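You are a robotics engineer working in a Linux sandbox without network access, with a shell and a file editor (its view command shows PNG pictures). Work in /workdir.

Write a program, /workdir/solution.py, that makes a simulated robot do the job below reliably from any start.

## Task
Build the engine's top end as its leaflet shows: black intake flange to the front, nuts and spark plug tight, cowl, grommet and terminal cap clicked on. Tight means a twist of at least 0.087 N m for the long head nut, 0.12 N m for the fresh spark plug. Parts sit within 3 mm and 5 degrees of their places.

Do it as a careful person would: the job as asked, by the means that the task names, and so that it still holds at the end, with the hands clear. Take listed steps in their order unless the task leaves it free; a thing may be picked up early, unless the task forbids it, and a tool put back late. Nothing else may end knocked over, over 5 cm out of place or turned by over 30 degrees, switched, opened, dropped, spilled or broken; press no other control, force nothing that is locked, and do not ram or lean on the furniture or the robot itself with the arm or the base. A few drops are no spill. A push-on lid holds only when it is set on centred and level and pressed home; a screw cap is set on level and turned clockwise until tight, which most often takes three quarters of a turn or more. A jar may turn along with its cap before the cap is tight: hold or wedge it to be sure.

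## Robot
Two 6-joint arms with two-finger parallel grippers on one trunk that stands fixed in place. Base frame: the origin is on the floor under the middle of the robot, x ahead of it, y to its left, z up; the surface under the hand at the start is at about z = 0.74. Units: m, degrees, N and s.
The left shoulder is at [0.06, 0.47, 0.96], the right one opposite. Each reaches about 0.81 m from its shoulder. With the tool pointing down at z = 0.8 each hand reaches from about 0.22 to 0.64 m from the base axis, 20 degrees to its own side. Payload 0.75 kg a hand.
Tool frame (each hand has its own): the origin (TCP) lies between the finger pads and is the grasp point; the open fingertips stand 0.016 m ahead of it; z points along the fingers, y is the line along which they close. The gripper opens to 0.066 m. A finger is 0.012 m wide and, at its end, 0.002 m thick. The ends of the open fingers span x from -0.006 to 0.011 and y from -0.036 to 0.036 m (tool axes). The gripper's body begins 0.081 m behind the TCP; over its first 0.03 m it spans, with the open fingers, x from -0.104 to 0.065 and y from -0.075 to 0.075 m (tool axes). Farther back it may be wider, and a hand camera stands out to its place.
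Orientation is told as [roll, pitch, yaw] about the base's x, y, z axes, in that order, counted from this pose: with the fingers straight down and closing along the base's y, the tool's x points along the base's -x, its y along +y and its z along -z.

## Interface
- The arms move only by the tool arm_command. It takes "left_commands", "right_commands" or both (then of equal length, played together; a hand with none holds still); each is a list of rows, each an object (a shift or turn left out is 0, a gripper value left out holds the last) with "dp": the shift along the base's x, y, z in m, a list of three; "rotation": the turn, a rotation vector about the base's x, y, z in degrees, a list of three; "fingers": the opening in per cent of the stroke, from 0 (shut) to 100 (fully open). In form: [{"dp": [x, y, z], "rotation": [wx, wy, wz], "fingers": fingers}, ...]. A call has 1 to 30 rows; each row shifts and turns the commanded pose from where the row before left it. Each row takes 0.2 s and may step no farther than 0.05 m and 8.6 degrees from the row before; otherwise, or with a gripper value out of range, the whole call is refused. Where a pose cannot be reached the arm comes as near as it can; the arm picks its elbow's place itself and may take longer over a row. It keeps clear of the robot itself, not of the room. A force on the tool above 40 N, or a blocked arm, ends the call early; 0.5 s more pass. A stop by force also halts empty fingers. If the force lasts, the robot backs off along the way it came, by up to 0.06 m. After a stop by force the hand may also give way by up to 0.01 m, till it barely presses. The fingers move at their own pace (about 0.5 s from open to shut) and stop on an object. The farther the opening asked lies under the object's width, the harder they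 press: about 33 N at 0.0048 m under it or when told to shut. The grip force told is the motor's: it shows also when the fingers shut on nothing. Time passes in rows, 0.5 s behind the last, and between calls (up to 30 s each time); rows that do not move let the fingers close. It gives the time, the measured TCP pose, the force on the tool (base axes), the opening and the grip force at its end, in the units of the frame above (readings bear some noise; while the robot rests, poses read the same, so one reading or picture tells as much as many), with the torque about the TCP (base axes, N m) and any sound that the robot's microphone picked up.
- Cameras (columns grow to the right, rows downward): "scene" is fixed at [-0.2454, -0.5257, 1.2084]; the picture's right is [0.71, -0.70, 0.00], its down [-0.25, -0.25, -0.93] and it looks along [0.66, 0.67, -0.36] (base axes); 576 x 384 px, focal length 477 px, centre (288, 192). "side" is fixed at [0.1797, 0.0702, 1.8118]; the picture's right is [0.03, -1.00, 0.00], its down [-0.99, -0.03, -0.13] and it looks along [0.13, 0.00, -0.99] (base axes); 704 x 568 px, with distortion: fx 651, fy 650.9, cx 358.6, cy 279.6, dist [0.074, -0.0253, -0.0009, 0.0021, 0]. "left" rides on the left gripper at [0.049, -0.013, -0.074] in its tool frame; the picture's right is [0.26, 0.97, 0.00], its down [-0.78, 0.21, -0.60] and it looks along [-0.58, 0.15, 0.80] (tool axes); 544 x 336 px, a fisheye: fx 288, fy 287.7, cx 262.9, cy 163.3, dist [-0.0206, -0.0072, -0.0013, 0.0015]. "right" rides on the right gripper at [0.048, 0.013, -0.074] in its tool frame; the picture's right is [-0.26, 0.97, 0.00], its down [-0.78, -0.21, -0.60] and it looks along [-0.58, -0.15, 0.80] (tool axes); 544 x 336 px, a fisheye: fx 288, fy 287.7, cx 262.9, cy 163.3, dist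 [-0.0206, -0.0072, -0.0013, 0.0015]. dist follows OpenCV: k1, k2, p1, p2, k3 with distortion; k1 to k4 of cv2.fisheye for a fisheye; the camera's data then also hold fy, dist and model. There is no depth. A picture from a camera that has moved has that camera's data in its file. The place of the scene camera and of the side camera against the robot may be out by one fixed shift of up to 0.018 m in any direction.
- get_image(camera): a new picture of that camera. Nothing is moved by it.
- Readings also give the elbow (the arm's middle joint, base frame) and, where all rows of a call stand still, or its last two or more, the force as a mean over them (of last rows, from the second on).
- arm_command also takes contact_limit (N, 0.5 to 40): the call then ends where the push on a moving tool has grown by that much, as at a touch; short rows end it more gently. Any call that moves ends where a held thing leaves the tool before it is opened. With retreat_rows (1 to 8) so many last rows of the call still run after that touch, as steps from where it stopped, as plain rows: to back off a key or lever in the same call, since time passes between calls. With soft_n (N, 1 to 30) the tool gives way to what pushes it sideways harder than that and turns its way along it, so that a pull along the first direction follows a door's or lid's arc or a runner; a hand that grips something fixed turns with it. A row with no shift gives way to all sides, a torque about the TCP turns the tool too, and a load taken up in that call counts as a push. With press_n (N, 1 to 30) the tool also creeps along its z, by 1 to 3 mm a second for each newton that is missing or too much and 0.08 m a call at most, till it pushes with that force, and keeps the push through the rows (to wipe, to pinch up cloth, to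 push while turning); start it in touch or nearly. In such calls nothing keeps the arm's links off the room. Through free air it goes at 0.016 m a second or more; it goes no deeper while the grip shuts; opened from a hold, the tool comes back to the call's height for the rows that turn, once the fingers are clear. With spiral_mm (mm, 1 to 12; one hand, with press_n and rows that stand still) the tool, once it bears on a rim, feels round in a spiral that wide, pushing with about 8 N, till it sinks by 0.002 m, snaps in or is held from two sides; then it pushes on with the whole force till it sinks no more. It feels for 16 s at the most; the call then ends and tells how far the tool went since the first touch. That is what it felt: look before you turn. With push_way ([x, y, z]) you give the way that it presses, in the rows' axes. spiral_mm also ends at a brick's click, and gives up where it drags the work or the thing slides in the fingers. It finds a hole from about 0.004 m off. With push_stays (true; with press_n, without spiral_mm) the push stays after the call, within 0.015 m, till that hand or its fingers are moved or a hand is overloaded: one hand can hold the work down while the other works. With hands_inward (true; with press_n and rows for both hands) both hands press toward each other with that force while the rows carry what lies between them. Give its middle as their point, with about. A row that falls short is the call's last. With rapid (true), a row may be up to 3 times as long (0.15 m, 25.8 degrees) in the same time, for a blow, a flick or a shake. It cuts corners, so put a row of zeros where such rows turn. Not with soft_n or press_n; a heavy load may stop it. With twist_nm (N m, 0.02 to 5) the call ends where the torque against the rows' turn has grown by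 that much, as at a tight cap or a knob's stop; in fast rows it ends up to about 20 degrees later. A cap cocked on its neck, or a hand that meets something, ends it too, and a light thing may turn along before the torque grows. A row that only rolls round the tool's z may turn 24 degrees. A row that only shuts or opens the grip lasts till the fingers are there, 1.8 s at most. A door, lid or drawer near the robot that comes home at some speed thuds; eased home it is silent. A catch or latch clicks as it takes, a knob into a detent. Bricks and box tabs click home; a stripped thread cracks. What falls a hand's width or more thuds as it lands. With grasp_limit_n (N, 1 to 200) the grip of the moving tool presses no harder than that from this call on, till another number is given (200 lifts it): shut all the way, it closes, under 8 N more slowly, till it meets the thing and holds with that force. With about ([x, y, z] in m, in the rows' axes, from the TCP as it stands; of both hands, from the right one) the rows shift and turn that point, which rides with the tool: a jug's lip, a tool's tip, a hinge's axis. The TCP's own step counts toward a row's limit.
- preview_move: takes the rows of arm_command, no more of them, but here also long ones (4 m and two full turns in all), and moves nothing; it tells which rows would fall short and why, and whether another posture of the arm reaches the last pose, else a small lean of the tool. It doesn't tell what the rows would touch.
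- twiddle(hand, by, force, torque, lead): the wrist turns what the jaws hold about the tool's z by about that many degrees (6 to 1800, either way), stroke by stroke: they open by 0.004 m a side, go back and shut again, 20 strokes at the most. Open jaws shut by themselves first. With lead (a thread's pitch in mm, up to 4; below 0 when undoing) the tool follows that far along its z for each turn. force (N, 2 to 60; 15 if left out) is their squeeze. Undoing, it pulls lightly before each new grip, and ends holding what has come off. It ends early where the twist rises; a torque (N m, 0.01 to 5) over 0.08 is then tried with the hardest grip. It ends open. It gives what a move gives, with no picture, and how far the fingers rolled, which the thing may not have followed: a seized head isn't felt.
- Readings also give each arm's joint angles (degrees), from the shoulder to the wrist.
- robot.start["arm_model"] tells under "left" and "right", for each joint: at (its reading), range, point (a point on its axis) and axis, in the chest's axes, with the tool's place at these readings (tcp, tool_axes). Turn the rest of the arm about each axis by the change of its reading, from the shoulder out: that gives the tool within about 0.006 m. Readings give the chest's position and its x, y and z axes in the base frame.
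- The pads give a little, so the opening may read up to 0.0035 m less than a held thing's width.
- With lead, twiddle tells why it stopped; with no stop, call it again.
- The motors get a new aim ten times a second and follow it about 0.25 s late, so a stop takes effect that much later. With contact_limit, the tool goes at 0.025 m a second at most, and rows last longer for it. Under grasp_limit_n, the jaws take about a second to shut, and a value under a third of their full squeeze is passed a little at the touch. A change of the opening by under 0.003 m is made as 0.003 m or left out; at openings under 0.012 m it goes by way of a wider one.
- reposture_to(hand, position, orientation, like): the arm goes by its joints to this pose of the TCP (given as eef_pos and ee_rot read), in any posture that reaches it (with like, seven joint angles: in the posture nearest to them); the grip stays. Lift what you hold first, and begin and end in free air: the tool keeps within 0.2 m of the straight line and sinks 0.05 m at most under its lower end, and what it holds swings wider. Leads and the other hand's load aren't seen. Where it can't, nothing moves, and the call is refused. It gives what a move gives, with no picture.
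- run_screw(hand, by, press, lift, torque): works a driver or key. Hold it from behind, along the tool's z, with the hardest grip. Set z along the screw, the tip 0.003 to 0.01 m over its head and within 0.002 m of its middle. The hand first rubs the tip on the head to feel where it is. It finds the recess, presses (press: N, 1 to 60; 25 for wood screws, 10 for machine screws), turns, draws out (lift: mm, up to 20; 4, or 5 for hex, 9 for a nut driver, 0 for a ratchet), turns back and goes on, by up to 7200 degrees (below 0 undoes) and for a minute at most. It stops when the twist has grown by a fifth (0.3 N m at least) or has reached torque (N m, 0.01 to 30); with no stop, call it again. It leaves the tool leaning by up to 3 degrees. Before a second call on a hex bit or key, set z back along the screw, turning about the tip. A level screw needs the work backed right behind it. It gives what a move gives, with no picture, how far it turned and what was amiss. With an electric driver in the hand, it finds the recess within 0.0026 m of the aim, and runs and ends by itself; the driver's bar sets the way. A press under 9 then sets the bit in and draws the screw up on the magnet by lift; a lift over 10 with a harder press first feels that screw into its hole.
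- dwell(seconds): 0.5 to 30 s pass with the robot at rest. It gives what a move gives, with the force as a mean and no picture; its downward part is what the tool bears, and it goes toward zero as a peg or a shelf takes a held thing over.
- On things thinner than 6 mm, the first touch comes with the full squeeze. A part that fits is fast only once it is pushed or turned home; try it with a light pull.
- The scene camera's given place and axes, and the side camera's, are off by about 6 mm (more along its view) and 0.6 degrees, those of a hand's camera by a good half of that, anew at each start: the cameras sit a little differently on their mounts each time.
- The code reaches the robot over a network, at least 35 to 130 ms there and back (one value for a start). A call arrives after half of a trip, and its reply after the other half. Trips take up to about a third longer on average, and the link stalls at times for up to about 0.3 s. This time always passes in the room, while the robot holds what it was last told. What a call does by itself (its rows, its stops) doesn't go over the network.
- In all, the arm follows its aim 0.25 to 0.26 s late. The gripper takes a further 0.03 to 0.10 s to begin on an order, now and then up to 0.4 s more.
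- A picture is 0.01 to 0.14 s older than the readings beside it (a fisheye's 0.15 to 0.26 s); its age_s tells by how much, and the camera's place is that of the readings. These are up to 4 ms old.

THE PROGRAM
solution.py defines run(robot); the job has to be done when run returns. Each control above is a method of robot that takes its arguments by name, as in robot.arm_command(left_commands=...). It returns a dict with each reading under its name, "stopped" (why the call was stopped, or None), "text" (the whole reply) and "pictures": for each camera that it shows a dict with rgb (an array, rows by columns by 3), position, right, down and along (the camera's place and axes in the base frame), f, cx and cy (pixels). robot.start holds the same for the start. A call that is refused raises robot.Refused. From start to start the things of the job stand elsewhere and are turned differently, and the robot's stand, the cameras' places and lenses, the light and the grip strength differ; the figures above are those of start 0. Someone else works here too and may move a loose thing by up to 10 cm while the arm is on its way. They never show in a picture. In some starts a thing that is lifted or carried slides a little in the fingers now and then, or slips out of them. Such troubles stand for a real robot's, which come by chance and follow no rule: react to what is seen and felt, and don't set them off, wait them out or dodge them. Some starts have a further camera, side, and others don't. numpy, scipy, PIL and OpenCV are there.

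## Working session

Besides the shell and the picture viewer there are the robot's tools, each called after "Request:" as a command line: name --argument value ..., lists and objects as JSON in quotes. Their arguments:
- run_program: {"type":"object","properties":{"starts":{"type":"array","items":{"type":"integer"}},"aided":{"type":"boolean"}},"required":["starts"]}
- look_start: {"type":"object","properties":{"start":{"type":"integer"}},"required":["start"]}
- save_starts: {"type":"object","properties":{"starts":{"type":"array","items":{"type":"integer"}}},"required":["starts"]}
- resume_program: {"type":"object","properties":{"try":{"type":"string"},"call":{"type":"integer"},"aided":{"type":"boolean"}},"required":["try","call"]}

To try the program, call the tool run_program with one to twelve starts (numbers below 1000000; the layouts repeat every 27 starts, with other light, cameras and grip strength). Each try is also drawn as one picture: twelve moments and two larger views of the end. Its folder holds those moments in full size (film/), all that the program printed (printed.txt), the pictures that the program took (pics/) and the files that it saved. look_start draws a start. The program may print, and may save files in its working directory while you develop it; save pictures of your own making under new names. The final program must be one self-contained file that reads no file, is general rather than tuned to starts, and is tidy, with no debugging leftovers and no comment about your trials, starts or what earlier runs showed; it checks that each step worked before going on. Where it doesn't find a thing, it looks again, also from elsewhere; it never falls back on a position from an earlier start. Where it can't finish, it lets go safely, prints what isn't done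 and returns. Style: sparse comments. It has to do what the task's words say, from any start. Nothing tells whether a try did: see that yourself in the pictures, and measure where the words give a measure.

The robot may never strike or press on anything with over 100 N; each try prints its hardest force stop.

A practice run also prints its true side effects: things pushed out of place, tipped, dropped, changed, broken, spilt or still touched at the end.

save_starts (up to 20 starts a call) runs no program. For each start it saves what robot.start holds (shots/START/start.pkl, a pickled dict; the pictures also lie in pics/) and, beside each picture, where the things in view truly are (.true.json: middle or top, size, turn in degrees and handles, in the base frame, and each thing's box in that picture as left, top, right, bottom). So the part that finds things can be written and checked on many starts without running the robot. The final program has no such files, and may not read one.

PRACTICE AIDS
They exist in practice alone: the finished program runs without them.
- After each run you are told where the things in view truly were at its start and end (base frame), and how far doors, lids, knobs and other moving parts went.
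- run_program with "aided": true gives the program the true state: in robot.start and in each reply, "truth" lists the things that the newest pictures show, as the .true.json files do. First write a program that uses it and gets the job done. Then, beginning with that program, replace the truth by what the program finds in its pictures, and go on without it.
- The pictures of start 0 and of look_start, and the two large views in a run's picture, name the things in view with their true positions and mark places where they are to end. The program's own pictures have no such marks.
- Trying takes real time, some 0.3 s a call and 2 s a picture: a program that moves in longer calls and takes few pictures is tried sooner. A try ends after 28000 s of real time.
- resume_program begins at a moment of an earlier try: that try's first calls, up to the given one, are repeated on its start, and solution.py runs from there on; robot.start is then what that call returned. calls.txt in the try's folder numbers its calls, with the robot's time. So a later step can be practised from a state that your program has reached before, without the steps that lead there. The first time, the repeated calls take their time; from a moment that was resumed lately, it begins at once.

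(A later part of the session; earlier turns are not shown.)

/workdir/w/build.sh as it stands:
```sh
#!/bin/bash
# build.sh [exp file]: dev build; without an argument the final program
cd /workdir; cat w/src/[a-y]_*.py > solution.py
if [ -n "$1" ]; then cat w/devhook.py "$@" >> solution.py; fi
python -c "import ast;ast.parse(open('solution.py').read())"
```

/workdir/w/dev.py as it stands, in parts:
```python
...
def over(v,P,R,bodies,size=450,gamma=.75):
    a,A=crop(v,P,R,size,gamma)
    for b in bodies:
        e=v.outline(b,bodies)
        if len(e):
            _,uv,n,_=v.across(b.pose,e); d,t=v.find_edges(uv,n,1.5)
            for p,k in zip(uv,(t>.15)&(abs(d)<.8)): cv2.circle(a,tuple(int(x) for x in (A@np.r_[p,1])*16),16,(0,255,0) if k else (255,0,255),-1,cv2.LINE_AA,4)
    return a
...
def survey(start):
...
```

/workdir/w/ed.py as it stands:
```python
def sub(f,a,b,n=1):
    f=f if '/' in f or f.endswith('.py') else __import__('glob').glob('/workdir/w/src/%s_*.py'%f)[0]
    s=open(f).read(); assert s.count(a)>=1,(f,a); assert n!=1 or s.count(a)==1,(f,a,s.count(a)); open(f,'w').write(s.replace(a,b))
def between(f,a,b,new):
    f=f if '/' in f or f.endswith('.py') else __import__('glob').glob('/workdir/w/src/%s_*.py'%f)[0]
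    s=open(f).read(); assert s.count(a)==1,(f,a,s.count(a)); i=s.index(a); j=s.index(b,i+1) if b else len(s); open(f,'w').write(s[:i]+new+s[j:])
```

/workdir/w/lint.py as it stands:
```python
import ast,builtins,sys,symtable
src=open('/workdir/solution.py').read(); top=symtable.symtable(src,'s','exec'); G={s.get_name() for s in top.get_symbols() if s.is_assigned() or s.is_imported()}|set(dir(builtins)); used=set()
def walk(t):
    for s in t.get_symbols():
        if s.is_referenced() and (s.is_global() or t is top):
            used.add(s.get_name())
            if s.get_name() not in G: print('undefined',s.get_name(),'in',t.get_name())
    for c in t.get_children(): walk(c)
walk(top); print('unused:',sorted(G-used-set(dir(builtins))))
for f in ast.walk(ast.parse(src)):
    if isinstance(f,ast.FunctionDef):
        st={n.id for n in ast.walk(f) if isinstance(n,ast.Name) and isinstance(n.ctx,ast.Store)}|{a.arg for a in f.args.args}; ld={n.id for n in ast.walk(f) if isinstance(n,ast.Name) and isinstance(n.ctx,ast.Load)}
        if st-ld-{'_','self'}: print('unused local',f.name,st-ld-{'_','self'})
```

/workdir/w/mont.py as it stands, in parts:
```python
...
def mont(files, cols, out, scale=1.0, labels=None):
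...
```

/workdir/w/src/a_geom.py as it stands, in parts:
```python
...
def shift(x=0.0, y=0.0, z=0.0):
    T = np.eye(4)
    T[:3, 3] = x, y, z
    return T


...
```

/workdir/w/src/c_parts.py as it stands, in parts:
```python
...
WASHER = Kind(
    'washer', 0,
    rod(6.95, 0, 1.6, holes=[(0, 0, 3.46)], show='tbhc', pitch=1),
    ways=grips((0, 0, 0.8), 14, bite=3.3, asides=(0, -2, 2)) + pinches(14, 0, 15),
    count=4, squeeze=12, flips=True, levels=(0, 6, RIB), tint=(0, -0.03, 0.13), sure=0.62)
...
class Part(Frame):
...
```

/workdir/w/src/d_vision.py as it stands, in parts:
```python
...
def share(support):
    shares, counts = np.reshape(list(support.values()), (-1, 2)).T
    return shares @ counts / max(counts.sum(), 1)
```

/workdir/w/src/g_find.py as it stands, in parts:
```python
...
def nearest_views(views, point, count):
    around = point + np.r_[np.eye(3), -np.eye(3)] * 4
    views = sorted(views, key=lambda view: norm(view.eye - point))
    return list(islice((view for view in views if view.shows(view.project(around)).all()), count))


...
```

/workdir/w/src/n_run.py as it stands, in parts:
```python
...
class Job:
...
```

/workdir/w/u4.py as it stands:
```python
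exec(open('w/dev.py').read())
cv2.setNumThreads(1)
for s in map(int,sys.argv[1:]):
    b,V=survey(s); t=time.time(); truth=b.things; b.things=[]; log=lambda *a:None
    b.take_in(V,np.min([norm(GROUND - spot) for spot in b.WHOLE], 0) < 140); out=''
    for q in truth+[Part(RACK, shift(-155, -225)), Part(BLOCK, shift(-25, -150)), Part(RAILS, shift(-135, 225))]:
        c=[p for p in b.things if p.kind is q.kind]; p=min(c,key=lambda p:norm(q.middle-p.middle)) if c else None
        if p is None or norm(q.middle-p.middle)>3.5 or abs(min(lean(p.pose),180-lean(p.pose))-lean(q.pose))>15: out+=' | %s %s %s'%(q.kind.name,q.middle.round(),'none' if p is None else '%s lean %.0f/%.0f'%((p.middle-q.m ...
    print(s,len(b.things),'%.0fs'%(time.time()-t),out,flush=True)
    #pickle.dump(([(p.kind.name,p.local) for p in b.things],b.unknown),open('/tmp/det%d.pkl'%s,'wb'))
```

View /workdir/w/m.png

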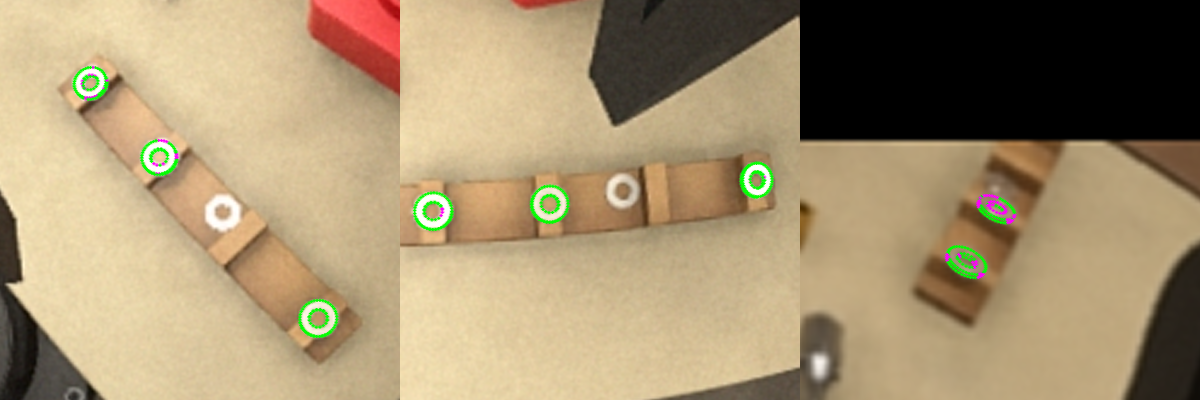

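```bash
cd /workdir; cat > /tmp/x.py <<'E'
exec(open('w/dev.py').read())
b,V=survey(110); P=np.array([144,98,1.]); p=Part(WASHER,shift(144,98,0))
mont([over(v,P,60,[p],300,1) for v in nearest_views(V,P,4)],4,'w/m.png',1)
E
python /tmp/x.py
```

```text
(no output)
```

View /workdir/w/m.png

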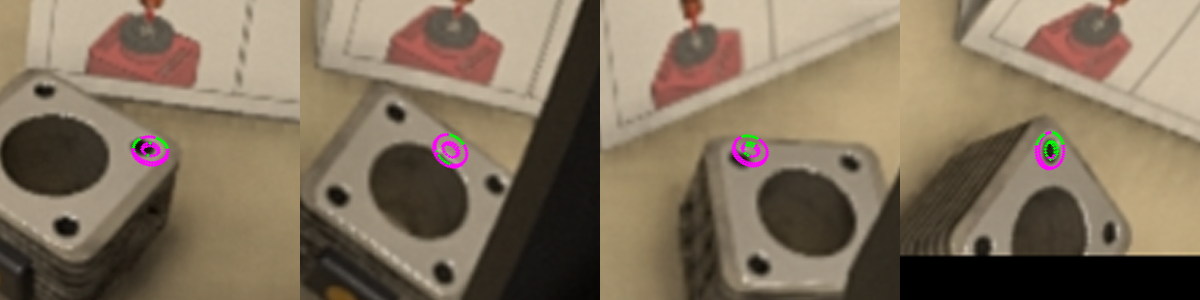

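```bash
cd /workdir; python - <<'E'
import sys; sys.path.insert(0,'w')
from ed import *
sub('d','max(counts.sum(), 1)','max(counts.sum(), 40)')
E
cat > w/b52.py <<'E'

LIMIT = 2300
SKIP = range(13, 16)
def secure(self, seat): return True
Job.secure = secure
E
w/build.sh w/full.py w/b52.py; python w/lint.py; OMP_NUM_THREADS=1 python w/u4.py 110
```

```text
unused: ['TRACE', 'run', 'shots', 'true_of']
unused local shot {'P', 'ims'}
unused local secure {'seat'}
110 19 39s  | washer [-152. -235.    7.] [-0. -0.  3.] lean 29/0
```

Request:
run_program --starts '[243,245,249,250,251,252,253,257,260,263,264,267]' --aided true

```text
start 243: the program ran to its end; ended at 1438 s after 1155 calls; force stops 0; side effects: none; picture: runs/052_start243/film.png
truly, at the start (base frame, m): base gasket middle [0.305, 0.3, 0.756], turned -90.0 degrees; cylinder barrel middle [0.309, 0.404, 0.764], turned -166.0 degrees; copper head gasket middle [0.304, 0.21, 0.756], turned -88.0 degrees; cylinder head middle [0.531, 0.213, 0.754], turned 114.0 degrees; head washer middle [0.281, -0.141, 0.747], turned -85.0 degrees; head washer middle [0.285, -0.173, 0.756], turned -90.0 degrees; head washer middle [0.284, -0.205, 0.747], turned -88.0 degrees; head washer middle [0.285, -0.251, 0.751], turned -88.0 degrees; long head nut middle [0.427, -0.07, 0.748], turned -81.0 degrees; long head nut middle [0.264, -0.065, 0.748], turned -127.0 degrees; long head nut middle [0.351, -0.142, 0.748], turned -102.0 degrees; long head nut middle [0.319, -0.155, 0.748], turned -92.0 degrees; fresh spark plug middle [0.415, -0.12, 0.767], turned -90.0 degrees; red cowl middle [0.45, -0.223, 0.761], turned 48.0 degrees; cowl grommet middle [0.507, -0.106, 0.747], turned -97.0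 degrees; terminal cap middle [0.56, -0.138, 0.756], turned -68.0 degrees
truly, at the end (base frame, m): base gasket middle [0.44, 0.029, 0.823], turned -89.0 degrees; cylinder barrel middle [0.437, 0.029, 0.848], turned -89.0 degrees; copper head gasket middle [0.44, 0.029, 0.872], turned -90.0 degrees; cylinder head middle [0.44, 0.029, 0.887], turned 90.0 degrees; head washer middle [0.42, 0.049, 0.888], turned -50.0 degrees; head washer middle [0.46, 0.05, 0.888], turned 137.0 degrees; head washer middle [0.42, 0.009, 0.888], turned -95.0 degrees; head washer middle [0.46, 0.01, 0.888], turned -88.0 degrees; long head nut middle [0.46, 0.01, 0.902], turned -58.0 degrees; long head nut middle [0.42, 0.05, 0.902], turned -45.0 degrees; long head nut middle [0.46, 0.05, 0.902], turned -107.0 degrees; long head nut middle [0.42, 0.01, 0.902], turned -61.0 degrees; fresh spark plug middle [0.44, 0.029, 0.92], turned -59.0 degrees; red cowl middle [0.45, -0.223, 0.761], turned 48.0 degrees; cowl grommet middle [0.507, -0.106, 0.747], turned -97.0 degrees; terminal cap middle [0.56, -0.138, 0.756], turned -68.0 degrees
done 13 t=1438 real 2275 cpu 250

start 245: the program ran to its end; ended at 1591 s after 1294 calls; force stops 0; side effects: none; picture: runs/052_start245/film.png
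truly, at the start (base frame, m): base gasket middle [0.41, 0.241, 0.755], turned -93.0 degrees; cylinder barrel middle [0.63, 0.108, 0.764], turned -116.0 degrees; copper head gasket middle [0.403, 0.161, 0.756], turned -89.0 degrees; cylinder head middle [0.549, 0.26, 0.754], turned -14.0 degrees; head washer middle [0.385, -0.179, 0.756], turned -90.0 degrees; head washer middle [0.385, -0.223, 0.756], turned -90.0 degrees; head washer middle [0.388, -0.255, 0.747], turned -95.0 degrees; head washer middle [0.385, -0.311, 0.756], turned -90.0 degrees; long head nut middle [0.476, -0.105, 0.745], turned -70.0 degrees; long head nut middle [0.558, -0.127, 0.745], turned 104.0 degrees; long head nut middle [0.441, -0.159, 0.748], turned -113.0 degrees; long head nut middle [0.531, -0.322, 0.745], turned -89.0 degrees; fresh spark plug middle [0.515, -0.17, 0.767], turned -90.0 degrees; red cowl middle [0.506, -0.248, 0.761], turned -81.0 degrees; cowl grommet middle [0.596, -0.184, 0.747], turned 154.0 degrees; terminal cap middle [0.66, -0.203, 0.749], turned 107.0 degrees
truly, at the end (base frame, m): 
done 13 t=1590 real 2289 cpu 167

start 249: the program ran to its end; ended at 1699 s after 1284 calls; force stops 0; side effects: none; picture: runs/052_start249/film.png
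truly, at the start (base frame, m): base gasket middle [0.306, 0.257, 0.756], turned -88.0 degrees; cylinder barrel middle [0.534, 0.265, 0.764], turned -66.0 degrees; copper head gasket middle [0.305, 0.16, 0.756], turned -90.0 degrees; cylinder head middle [0.424, 0.289, 0.754], turned 166.0 degrees; head washer middle [0.285, -0.179, 0.756], turned -90.0 degrees; head washer middle [0.288, -0.21, 0.747], turned -88.0 degrees; head washer middle [0.286, -0.252, 0.747], turned -89.0 degrees; head washer middle [0.285, -0.296, 0.747], turned -77.0 degrees; long head nut middle [0.233, -0.061, 0.748], turned -127.0 degrees; long head nut middle [0.33, -0.17, 0.748], turned -79.0 degrees; long head nut middle [0.365, -0.179, 0.748], turned -85.0 degrees; long head nut middle [0.335, -0.29, 0.745], turned -144.0 degrees; fresh spark plug middle [0.415, -0.17, 0.767], turned -90.0 degrees; red cowl middle [0.416, -0.27, 0.761], turned -142.0 degrees; cowl grommet middle [0.527, -0.171, 0.747], turned -83.0 degrees; terminal cap middle [0.553, -0.264, 0.756], turned -97.0 degrees
truly, at the end (base frame, m): base gasket middle [0.44, -0.02, 0.823], turned 90.0 degrees; cylinder barrel middle [0.437, -0.02, 0.848], turned -90.0 degrees; copper head gasket middle [0.44, -0.021, 0.872], turned -90.0 degrees; cylinder head middle [0.439, -0.021, 0.887], turned 90.0 degrees; head washer middle [0.46, 0.0, 0.888], turned 149.0 degrees; head washer middle [0.42, -0.04, 0.888], turned -116.0 degrees; head washer middle [0.42, 0.0, 0.888], turned -74.0 degrees; head washer middle [0.46, -0.04, 0.888], turned -53.0 degrees; long head nut middle [0.42, 0.0, 0.902], turned -59.0 degrees; long head nut middle [0.42, -0.04, 0.902], turned -122.0 degrees; long head nut middle [0.46,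 0.0, 0.902], turned -76.0 degrees; long head nut middle [0.46, -0.04, 0.902], turned -151.0 degrees; fresh spark plug middle [0.439, -0.021, 0.92], turned -120.0 degrees; red cowl middle [0.416, -0.27, 0.761], turned -142.0 degrees; cowl grommet middle [0.527, -0.171, 0.747], turned -83.0 degrees; terminal cap middle [0.553, -0.264, 0.756], turned -97.0 degrees
done 13 t=1699 real 2436 cpu 264

start 250: the program ran to its end; ended at 1367 s after 1093 calls; force stops 0; side effects: none; picture: runs/052_start250/film.png
truly, at the start (base frame, m): base gasket middle [0.403, 0.196, 0.756], turned -94.0 degrees; cylinder barrel middle [0.596, 0.061, 0.764], turned -140.0 degrees; copper head gasket middle [0.405, 0.11, 0.756], turned -90.0 degrees; cylinder head middle [0.55, 0.219, 0.754], turned 139.0 degrees; head washer middle [0.385, -0.229, 0.756], turned -90.0 degrees; head washer middle [0.382, -0.287, 0.747], turned -90.0 degrees; head washer middle [0.383, -0.326, 0.752], turned -89.0 degrees; head washer middle [0.385, -0.361, 0.756], turned -90.0 degrees; long head nut middle [0.449, -0.215, 0.745], turned -132.0 degrees; long head nut middle [0.344, -0.21, 0.748], turned -87.0 degrees; long head nut middle [0.439, -0.288, 0.748], turned -110.0 degrees; long head nut middle [0.476, -0.258, 0.748], turned -95.0 degrees; fresh spark plug middle [0.515, -0.22, 0.767], turned -90.0 degrees; red cowl middle [0.544, -0.314, 0.761], turned 2.0 degrees; cowl grommet middle [0.631, -0.183, 0.747], turned -55.0 degrees; terminal cap middle [0.672, -0.286, 0.756], turned -55.0 degrees
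truly, at the end (base frame, m): base gasket middle [0.54, -0.071, 0.823], turned -90.0 degrees; cylinder barrel middle [0.537, -0.07, 0.848], turned -89.0 degrees; copper head gasket middle [0.539, -0.07, 0.872], turned 180.0 degrees; cylinder head middle [0.539, -0.07, 0.887], turned 90.0 degrees; head washer middle [0.56, -0.05, 0.889], turned 135.0 degrees; head washer middle [0.52, -0.09, 0.888], turned -114.0 degrees; head washer middle [0.404, 0.096, 0.756], turned 38.0 degrees; long head nut middle [0.449, -0.215, 0.745], turned -132.0 degrees; long head nut middle [0.344, -0.21, 0.748], turned -87.0 degrees; long head nut middle [0.439, -0.288, 0.748], turned -110.0 degrees; long head nut middle [0.476, -0.258, 0.748], turned -95.0 degrees; fresh spark plug middle [0.515, -0.22, 0.767], turned -90.0 degrees; red cowl middle [0.544, -0.314, 0.761], turned 2.0 degrees; cowl grommet middle [0.631, -0.183, 0.747], turned -55.0 degrees; terminal cap middle [0.672, -0.286, 0.756], turned -55.0 degrees; wound line spool middle [0.4, 0.395, 0.759], turned -90.0 degrees
done 6 t=1367 real 2355 cpu 202

start 251: the program ran to its end; ended at 1517 s after 1157 calls; force stops 0; side effects: none; picture: runs/052_start251/film.png
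truly, at the start (base frame, m): base gasket middle [0.355, 0.3, 0.756], turned -90.0 degrees; cylinder barrel middle [0.47, 0.189, 0.764], turned -116.0 degrees; copper head gasket middle [0.355, 0.21, 0.756], turned -90.0 degrees; cylinder head middle [0.665, 0.211, 0.754], turned 5.0 degrees; head washer middle [0.329, -0.142, 0.747], turned -87.0 degrees; head washer middle [0.335, -0.173, 0.756], turned -90.0 degrees; head washer middle [0.335, -0.217, 0.756], turned -90.0 degrees; head washer middle [0.339, -0.248, 0.747], turned -95.0 degrees; long head nut middle [0.416, -0.012, 0.748], turned -93.0 degrees; long head nut middle [0.385, -0.205, 0.748], turned -104.0 degrees; long head nut middle [0.371, -0.252, 0.745], turned -28.0 degrees; long head nut middle [0.379, -0.13, 0.748], turned -115.0 degrees; fresh spark plug middle [0.44, -0.102, 0.749], turned -111.0 degrees; red cowl middle [0.467, -0.232, 0.761], turned -143.0 degrees; cowl grommet middle [0.527, -0.125, 0.747], turned -109.0 degrees; terminal cap middle [0.58, -0.117, 0.756], turned -88.0 degrees
truly, at the end (base frame, m): base gasket middle [0.489, 0.03, 0.823], turned -90.0 degrees; cylinder barrel middle [0.488, 0.03, 0.848], turned -89.0 degrees; copper head gasket middle [0.49, 0.03, 0.872], turned -91.0 degrees; cylinder head middle [0.49, 0.03, 0.887], turned -90.0 degrees; head washer middle [0.47, 0.05, 0.888], turned -155.0 degrees; head washer middle [0.51, 0.05, 0.888], turned 112.0 degrees; head washer middle [0.47, 0.01, 0.888], turned -45.0 degrees; head washer middle [0.51, 0.01, 0.888], turned 175.0 degrees; long head nut middle [0.47, 0.05, 0.902], turned -58.0 degrees; long head nut middle [0.51, 0.05, 0.902], turned -17.0 degrees; long head nut middle [0.51, 0.01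, 0.902], turned 46.0 degrees; long head nut middle [0.47, 0.01, 0.902], turned 165.0 degrees; fresh spark plug middle [0.44, -0.102, 0.749], turned -111.0 degrees; red cowl middle [0.467, -0.232, 0.761], turned -143.0 degrees; cowl grommet middle [0.527, -0.125, 0.747], turned -109.0 degrees; terminal cap middle [0.58, -0.117, 0.756], turned -88.0 degrees
done 12 t=1517 real 2346 cpu 257

start 252: the program ran to its end; ended at 2007 s after 1519 calls; force stops 0; side effects: none; picture: runs/052_start252/film.png
truly, at the start (base frame, m): base gasket middle [0.355, 0.2, 0.756], turned -90.0 degrees; cylinder barrel middle [0.446, 0.143, 0.764], turned -70.0 degrees; copper head gasket middle [0.356, 0.113, 0.756], turned -86.0 degrees; cylinder head middle [0.331, 0.292, 0.754], turned 174.0 degrees; head washer middle [0.335, -0.229, 0.756], turned -90.0 degrees; head washer middle [0.335, -0.273, 0.756], turned -90.0 degrees; head washer middle [0.332, -0.328, 0.75], turned -95.0 degrees; head washer middle [0.335, -0.361, 0.756], turned -90.0 degrees; long head nut middle [0.476, -0.169, 0.748], turned -101.0 degrees; long head nut middle [0.28, -0.235, 0.748], turned -67.0 degrees; long head nut middle [0.286, -0.276, 0.745], turned -169.0 degrees; long head nut middle [0.446, -0.276, 0.745], turned -167.0 degrees; fresh spark plug middle [0.465, -0.22, 0.767], turned -90.0 degrees; red cowl middle [0.485, -0.354, 0.761], turned -86.0 degrees; cowl grommet middle [0.579, -0.167, 0.747], turned -58.0 degrees; terminal cap middle [0.704, -0.268, 0.749], turned 40.0 degrees
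truly, at the end (base frame, m): base gasket middle [0.49, -0.071, 0.823], turned -90.0 degrees; cylinder barrel middle [0.487, -0.07, 0.848], turned -91.0 degrees; copper head gasket middle [0.49, -0.07, 0.872], turned 180.0 degrees; cylinder head middle [0.49, -0.07, 0.887], turned 90.0 degrees; head washer middle [0.47, -0.09, 0.888], turned -45.0 degrees; head washer middle [0.51, -0.05, 0.888], turned 134.0 degrees; head washer middle [0.47, -0.05, 0.889], turned -98.0 degrees; head washer middle [0.478, -0.057, 0.888], turned 21.0 degrees; long head nut middle [0.47, -0.09, 0.902], turned -137.0 degrees; long head nut middle [0.51, -0.05, 0.902], turned 164.0 degrees; long head nut middle [0.47, -0.05, 0.902], turned 119.0 degrees; long head nut middle [0.446, -0.276, 0.745], turned -167.0 degrees; fresh spark plug middle [0.465, -0.22, 0.767], turned -90.0 degrees; red cowl middle [0.485, -0.354, 0.761], turned -86.0 degrees; cowl grommet middle [0.579, -0.167, 0.747], turned -58.0 degrees; terminal cap middle [0.704, -0.268, 0.749], turned 40.0 degrees
done 10 t=2007 real 2350 cpu 320

start 253: the program ran to its end; ended at 1582 s after 1285 calls; force stops 0; side effects: none; picture: runs/052_start253/film.png
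truly, at the start (base frame, m): base gasket middle [0.355, 0.3, 0.756], turned -90.0 degrees; cylinder barrel middle [0.458, 0.206, 0.764], turned 29.0 degrees; copper head gasket middle [0.355, 0.21, 0.756], turned -90.0 degrees; cylinder head middle [0.637, 0.314, 0.754], turned -28.0 degrees; head washer middle [0.336, -0.129, 0.756], turned -90.0 degrees; head washer middle [0.329, -0.161, 0.747], turned -91.0 degrees; head washer middle [0.335, -0.217, 0.756], turned -90.0 degrees; head washer middle [0.335, -0.261, 0.756], turned -90.0 degrees; long head nut middle [0.404, -0.016, 0.745], turned 96.0 degrees; long head nut middle [0.382, -0.167, 0.745], turned 137.0 degrees; long head nut middle [0.288, -0.209, 0.748], turned -64.0 degrees; long head nut middle [0.431, -0.275, 0.748], turned -86.0 degrees; fresh spark plug middle [0.465, -0.12, 0.767], turned -90.0 degrees; red cowl middle [0.463, -0.207, 0.761], turned -106.0 degrees; cowl grommet middle [0.527, -0.103, 0.747], turned -96.0 degrees; terminal cap middle [0.558, -0.184, 0.756], turned -70.0 degrees
truly, at the end (base frame, m): 
done 13 t=1582 real 2304 cpu 163

start 257: the program ran to its end; ended at 1548 s after 1280 calls; force stops 0; side effects: none; picture: runs/052_start257/film.png
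truly, at the start (base frame, m): base gasket middle [0.404, 0.346, 0.756], turned -92.0 degrees; cylinder barrel middle [0.521, 0.286, 0.764], turned -35.0 degrees; copper head gasket middle [0.402, 0.262, 0.756], turned -93.0 degrees; cylinder head middle [0.627, 0.346, 0.754], turned 104.0 degrees; head washer middle [0.385, -0.079, 0.756], turned -90.0 degrees; head washer middle [0.385, -0.123, 0.756], turned -90.0 degrees; head washer middle [0.387, -0.154, 0.747], turned -92.0 degrees; head washer middle [0.385, -0.211, 0.756], turned -90.0 degrees; long head nut middle [0.339, 0.016, 0.748], turned -126.0 degrees; long head nut middle [0.346, -0.085, 0.745], turned -104.0 degrees; long head nut middle [0.448, -0.114, 0.748], turned -71.0 degrees; long head nut middle [0.438, -0.179, 0.748], turned -96.0 degrees; fresh spark plug middle [0.515, -0.07, 0.767], turned -90.0 degrees; red cowl middle [0.54, -0.172, 0.761], turned -105.0 degrees; cowl grommet middle [0.609, -0.056, 0.747], turned 60.0 degrees; terminal cap middle [0.621, -0.143, 0.756], turned -88.0 degrees
truly, at the end (base frame, m): base gasket middle [0.539, 0.08, 0.823], turned -90.0 degrees; cylinder barrel middle [0.537, 0.08, 0.848], turned -91.0 degrees; copper head gasket middle [0.54, 0.08, 0.872], turned -90.0 degrees; cylinder head middle [0.54, 0.081, 0.887], turned 90.0 degrees; head washer middle [0.519, 0.1, 0.888], turned -118.0 degrees; head washer middle [0.56, 0.101, 0.888], turned -51.0 degrees; head washer middle [0.56, 0.061, 0.888], turned 129.0 degrees; head washer middle [0.52, 0.061, 0.888], turned 132.0 degrees; long head nut middle [0.52, 0.06, 0.902], turned -164.0 degrees; long head nut middle [0.56, 0.06, 0.902], turned -44.0 degrees; long head nut middle [0.52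, 0.1, 0.902], turned -109.0 degrees; long head nut middle [0.56, 0.1, 0.902], turned -105.0 degrees; fresh spark plug middle [0.367, 0.156, 0.763], turned 29.0 degrees; red cowl middle [0.54, -0.172, 0.761], turned -105.0 degrees; cowl grommet middle [0.609, -0.056, 0.747], turned 60.0 degrees; terminal cap middle [0.621, -0.143, 0.756], turned -88.0 degrees
done 12 t=1548 real 2337 cpu 198

start 260: the program ran to its end; ended at 706 s after 573 calls; force stops 1, the hardest at 40 N; side effects: none; picture: runs/052_start260/film.png
truly, at the start (base frame, m): base gasket middle [0.455, 0.3, 0.756], turned -90.0 degrees; cylinder barrel middle [0.676, 0.21, 0.764], turned 133.0 degrees; copper head gasket middle [0.455, 0.21, 0.756], turned -90.0 degrees; cylinder head middle [0.563, 0.303, 0.754], turned -26.0 degrees; head washer middle [0.435, -0.129, 0.756], turned -90.0 degrees; head washer middle [0.434, -0.161, 0.747], turned -101.0 degrees; head washer middle [0.435, -0.217, 0.756], turned -90.0 degrees; head washer middle [0.435, -0.261, 0.756], turned -90.0 degrees; long head nut middle [0.585, -0.073, 0.745], turned 118.0 degrees; long head nut middle [0.397, -0.123, 0.748], turned -95.0 degrees; long head nut middle [0.476, -0.128, 0.748], turned -77.0 degrees; long head nut middle [0.514, -0.207, 0.748], turned -115.0 degrees; fresh spark plug middle [0.555, -0.149, 0.749], turned 162.0 degrees; red cowl middle [0.608, -0.246, 0.761], turned -75.0 degrees; cowl grommet middle [0.641, -0.148, 0.747], turned -88.0 degrees; terminal cap middle [0.681, -0.199, 0.749], turned 169.0 degrees
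truly, at the end (base frame, m): base gasket middle [0.59, 0.031, 0.823], turned -90.0 degrees; cylinder barrel middle [0.581, 0.134, 0.772], turned 154.0 degrees; copper head gasket middle [0.455, 0.21, 0.756], turned -90.0 degrees; cylinder head middle [0.563, 0.303, 0.754], turned -26.0 degrees; head washer middle [0.435, -0.129, 0.756], turned -90.0 degrees; head washer middle [0.434, -0.161, 0.747], turned -101.0 degrees; head washer middle [0.435, -0.217, 0.756], turned -90.0 degrees; head washer middle [0.435, -0.261, 0.756], turned -90.0 degrees; long head nut middle [0.585, -0.073, 0.745], turned 118.0 degrees; long head nut middle [0.397, -0.123, 0.748], turned -95.0 degrees; long head nut middle [0.476, -0.128, 0.748], turned -77.0 degrees; long head nut middle [0.514, -0.207, 0.748], turned -115.0 degrees; fresh spark plug middle [0.555, -0.149, 0.749], turned 162.0 degrees; red cowl middle [0.608, -0.246, 0.761], turned -75.0 degrees; cowl grommet middle [0.641, -0.148, 0.747], turned -88.0 degrees; terminal cap middle [0.681, -0.199, 0.749], turned 169.0 degrees
done 1 t=706 real 886 cpu 87

start 263: the program ran to its end; ended at 1500 s after 1194 calls; force stops 0; side effects: none; picture: runs/052_start263/film.png
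truly, at the start (base frame, m): base gasket middle [0.405, 0.3, 0.756], turned -90.0 degrees; cylinder barrel middle [0.63, 0.173, 0.764], turned -150.0 degrees; copper head gasket middle [0.405, 0.21, 0.756], turned -90.0 degrees; cylinder head middle [0.524, 0.195, 0.754], turned -81.0 degrees; head washer middle [0.385, -0.129, 0.756], turned -90.0 degrees; head washer middle [0.385, -0.173, 0.756], turned -90.0 degrees; head washer middle [0.386, -0.204, 0.747], turned -80.0 degrees; head washer middle [0.385, -0.261, 0.756], turned -90.0 degrees; long head nut middle [0.496, -0.064, 0.745], turned -139.0 degrees; long head nut middle [0.425, -0.186, 0.745], turned 119.0 degrees; long head nut middle [0.436, -0.151, 0.748], turned -64.0 degrees; long head nut middle [0.351, -0.162, 0.748], turned -89.0 degrees; fresh spark plug middle [0.515, -0.12, 0.767], turned -90.0 degrees; red cowl middle [0.509, -0.19, 0.761], turned -108.0 degrees; cowl grommet middle [0.671, -0.139, 0.747], turned -96.0 degrees; terminal cap middle [0.583, -0.148, 0.756], turned -60.0 degrees
truly, at the end (base frame, m): base gasket middle [0.54, 0.03, 0.823], turned 90.0 degrees; cylinder barrel middle [0.537, 0.03, 0.848], turned -91.0 degrees; copper head gasket middle [0.54, 0.03, 0.872], turned 0.0 degrees; cylinder head middle [0.54, 0.03, 0.887], turned -91.0 degrees; head washer middle [0.52, 0.05, 0.888], turned -74.0 degrees; head washer middle [0.56, 0.05, 0.888], turned -47.0 degrees; head washer middle [0.56, 0.01, 0.888], turned -68.0 degrees; head washer middle [0.52, 0.01, 0.888], turned 136.0 degrees; long head nut middle [0.52, 0.05, 0.902], turned -178.0 degrees; long head nut middle [0.56, 0.01, 0.902], turned -136.0 degrees; long head nut middle [0.56, 0.05, 0.902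], turned -16.0 degrees; long head nut middle [0.52, 0.01, 0.902], turned -15.0 degrees; fresh spark plug middle [0.54, 0.03, 0.92], turned -136.0 degrees; red cowl middle [0.509, -0.19, 0.761], turned -108.0 degrees; cowl grommet middle [0.671, -0.139, 0.747], turned -96.0 degrees; terminal cap middle [0.583, -0.148, 0.756], turned -60.0 degrees
done 13 t=1500 real 2101 cpu 172

start 264: the program ran to its end; ended at 1576 s after 1198 calls; force stops 4, the hardest at 53 N; side effects: none; picture: runs/052_start264/film.png
truly, at the start (base frame, m): base gasket middle [0.302, 0.305, 0.756], turned -82.0 degrees; cylinder barrel middle [0.503, 0.145, 0.764], turned -128.0 degrees; copper head gasket middle [0.308, 0.208, 0.756], turned -89.0 degrees; cylinder head middle [0.477, 0.34, 0.754], turned 137.0 degrees; head washer middle [0.285, -0.129, 0.756], turned -90.0 degrees; head washer middle [0.285, -0.182, 0.751], turned -94.0 degrees; head washer middle [0.285, -0.217, 0.756], turned -90.0 degrees; head washer middle [0.285, -0.261, 0.756], turned -90.0 degrees; long head nut middle [0.479, -0.101, 0.748], turned -83.0 degrees; long head nut middle [0.347, -0.149, 0.748], turned -104.0 degrees; long head nut middle [0.243, -0.171, 0.745], turned -80.0 degrees; long head nut middle [0.232, -0.135, 0.748], turned -63.0 degrees; fresh spark plug middle [0.415, -0.12, 0.767], turned -90.0 degrees; red cowl middle [0.44, -0.25, 0.761], turned -92.0 degrees; cowl grommet middle [0.565, -0.116, 0.747], turned -82.0 degrees; terminal cap middle [0.504, -0.214, 0.756], turned -97.0 degrees
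truly, at the end (base frame, m): 
done 11 t=1576 real 2346 cpu 244

start 267: the program ran to its end; ended at 2105 s after 1488 calls; force stops 0; side effects: none; picture: runs/052_start267/film.png
truly, at the start (base frame, m): base gasket middle [0.357, 0.403, 0.756], turned -87.0 degrees; cylinder barrel middle [0.549, 0.266, 0.764], turned 98.0 degrees; copper head gasket middle [0.355, 0.31, 0.756], turned -90.0 degrees; cylinder head middle [0.515, 0.39, 0.754], turned 28.0 degrees; head washer middle [0.329, -0.029, 0.756], turned -88.0 degrees; head washer middle [0.34, -0.082, 0.751], turned -93.0 degrees; head washer middle [0.338, -0.13, 0.747], turned -91.0 degrees; head washer middle [0.335, -0.161, 0.756], turned -90.0 degrees; long head nut middle [0.409, -0.008, 0.745], turned -77.0 degrees; long head nut middle [0.506, 0.022, 0.748], turned -103.0 degrees; long head nut middle [0.291, -0.101, 0.748], turned -124.0 degrees; long head nut middle [0.379, -0.153, 0.748], turned -120.0 degrees; fresh spark plug middle [0.465, -0.02, 0.767], turned -90.0 degrees; red cowl middle [0.456, -0.148, 0.761], turned -84.0 degrees; cowl grommet middle [0.604, -0.006, 0.747], turned -92.0 degrees; terminal cap middle [0.533, -0.021, 0.749], turned 173.0 degrees
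truly, at the end (base frame, m): base gasket middle [0.49, 0.13, 0.823], turned -91.0 degrees; cylinder barrel middle [0.487, 0.13, 0.848], turned -90.0 degrees; copper head gasket middle [0.447, 0.226, 0.741], turned -88.0 degrees; cylinder head middle [0.49, 0.13, 0.886], turned -90.0 degrees; head washer middle [0.478, 0.101, 0.886], turned -71.0 degrees; head washer middle [0.47, 0.15, 0.886], turned 112.0 degrees; head washer middle [0.476, 0.117, 0.892], turned 27.0 degrees; head washer middle [0.51, 0.15, 0.886], turned 23.0 degrees; long head nut middle [0.409, -0.008, 0.745], turned -77.0 degrees; long head nut middle [0.506, 0.022, 0.748], turned -103.0 degrees; long head nut middle [0.291, -0.101, 0.748], turned -124.0 degrees; long head nut middle [0.379, -0.153, 0.748], turned -120.0 degrees; fresh spark plug middle [0.465, -0.02, 0.767], turned -90.0 degrees; red cowl middle [0.456, -0.148, 0.761], turned -84.0 degrees; cowl grommet middle [0.604, -0.006, 0.747], turned -92.0 degrees; terminal cap middle [0.533, -0.021, 0.749], turned 173.0 degrees
done 5 t=2105 real 2494 cpu 344
```

```bash
cd /workdir; python w/sm.py 052 | cut -c1-700; ls w/src; wc -l w/src/*
```

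```text
243(0): 0 1 2 3 4 5+hh<has turned in@654>+ 6+ 7 8 9 10 11 12
245(2): 0 1+ 2 3 4 5 6 7+ 8 9+ 10+ 11+ 12
249(6): 0 1 2<does not show@369>+ 3 4 5+ 6+ 7<slipped from fingers@811>++ 8 9 10 11r 12
250(7): 0+<sticks on its@259>+ 1+ 2 3 4<not on its@651>+ 5+h<has turned in@803>+h 6<has turned in@940>++hhhhh<has turned in@1076>
251(8): 0 1 2 3hhhhhh 4 5 6+ 7+<has turned in@794>+ 8 9 10 11<right arm cannot@1083>+
252(9): 0 1hh 2 3 4 5 6<not on its@665>+<fingers missed@690>+<seems to have@703>+<no longer where@713>++ 7<no longer where@865>+<no longer where@908>+<no longer where@951>+<no longer where@1255>+<seems to have@1285>+FAIL 8 9 10
253(10): 0 1<fingers missed@322>+<no longer where@331>+ 2 3 4 5 6 7+ 8 9 10<right arm cannot@1032>+ 11<right arm cannot@1146>+ 12
257(14): 0 1 2 3 4h 5 6 7+ 8+ 9 10 11rrrrrrrrrrrrr<left arm cannot@1046>+ 12<slipped from fingers@1160>+<left arm cannot@1245>
260(17): 0F 1<slipped from fingers@313>+FAIL
263(20): 0 1+ 2 3 4 5 6 7+ 8 9 10<no longer where@937>+ 11+ 12
264(21): 0 1 2 3 4 5hh 6 7F<fingers missed@715>+<seems to have@728>+F<fingers missed@772>++ 8 9 10 11<slipped from fingers@1091>+<seems to have@1127>+F<right arm was@1147>+F<right arm was@1191>
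267(24): 0 1 2<slipped from fingers@365>+<slipped from fingers@414>+<slipped from fingers@460>+<slipped from fingers@506>+<slipped from fingers@548>+<slipped from fingers@594>FAIL 3 4++ 5<does not show@840><slipped from fingers@843><not on its@861>++<has turned in@959><slipped from fingers@961>FAIL 6<fingers missed@1011>++<does not show@1114>+ 7<no longer where@1486>
a_geom.py
b_solid.py
c_parts.py
d_vision.py
e_arm.py
f_room.py
g_find.py
h_start.py
j_bench.py
k_plan.py
m_hands.py
n_run.py
   136 w/src/a_geom.py
   134 w/src/b_solid.py
   239 w/src/c_parts.py
   200 w/src/d_vision.py
   237 w/src/e_arm.py
   150 w/src/f_room.py
   202 w/src/g_find.py
   123 w/src/h_start.py
   161 w/src/j_bench.py
   105 w/src/k_plan.py
   327 w/src/m_hands.py
   163 w/src/n_run.py
  2177 total
```

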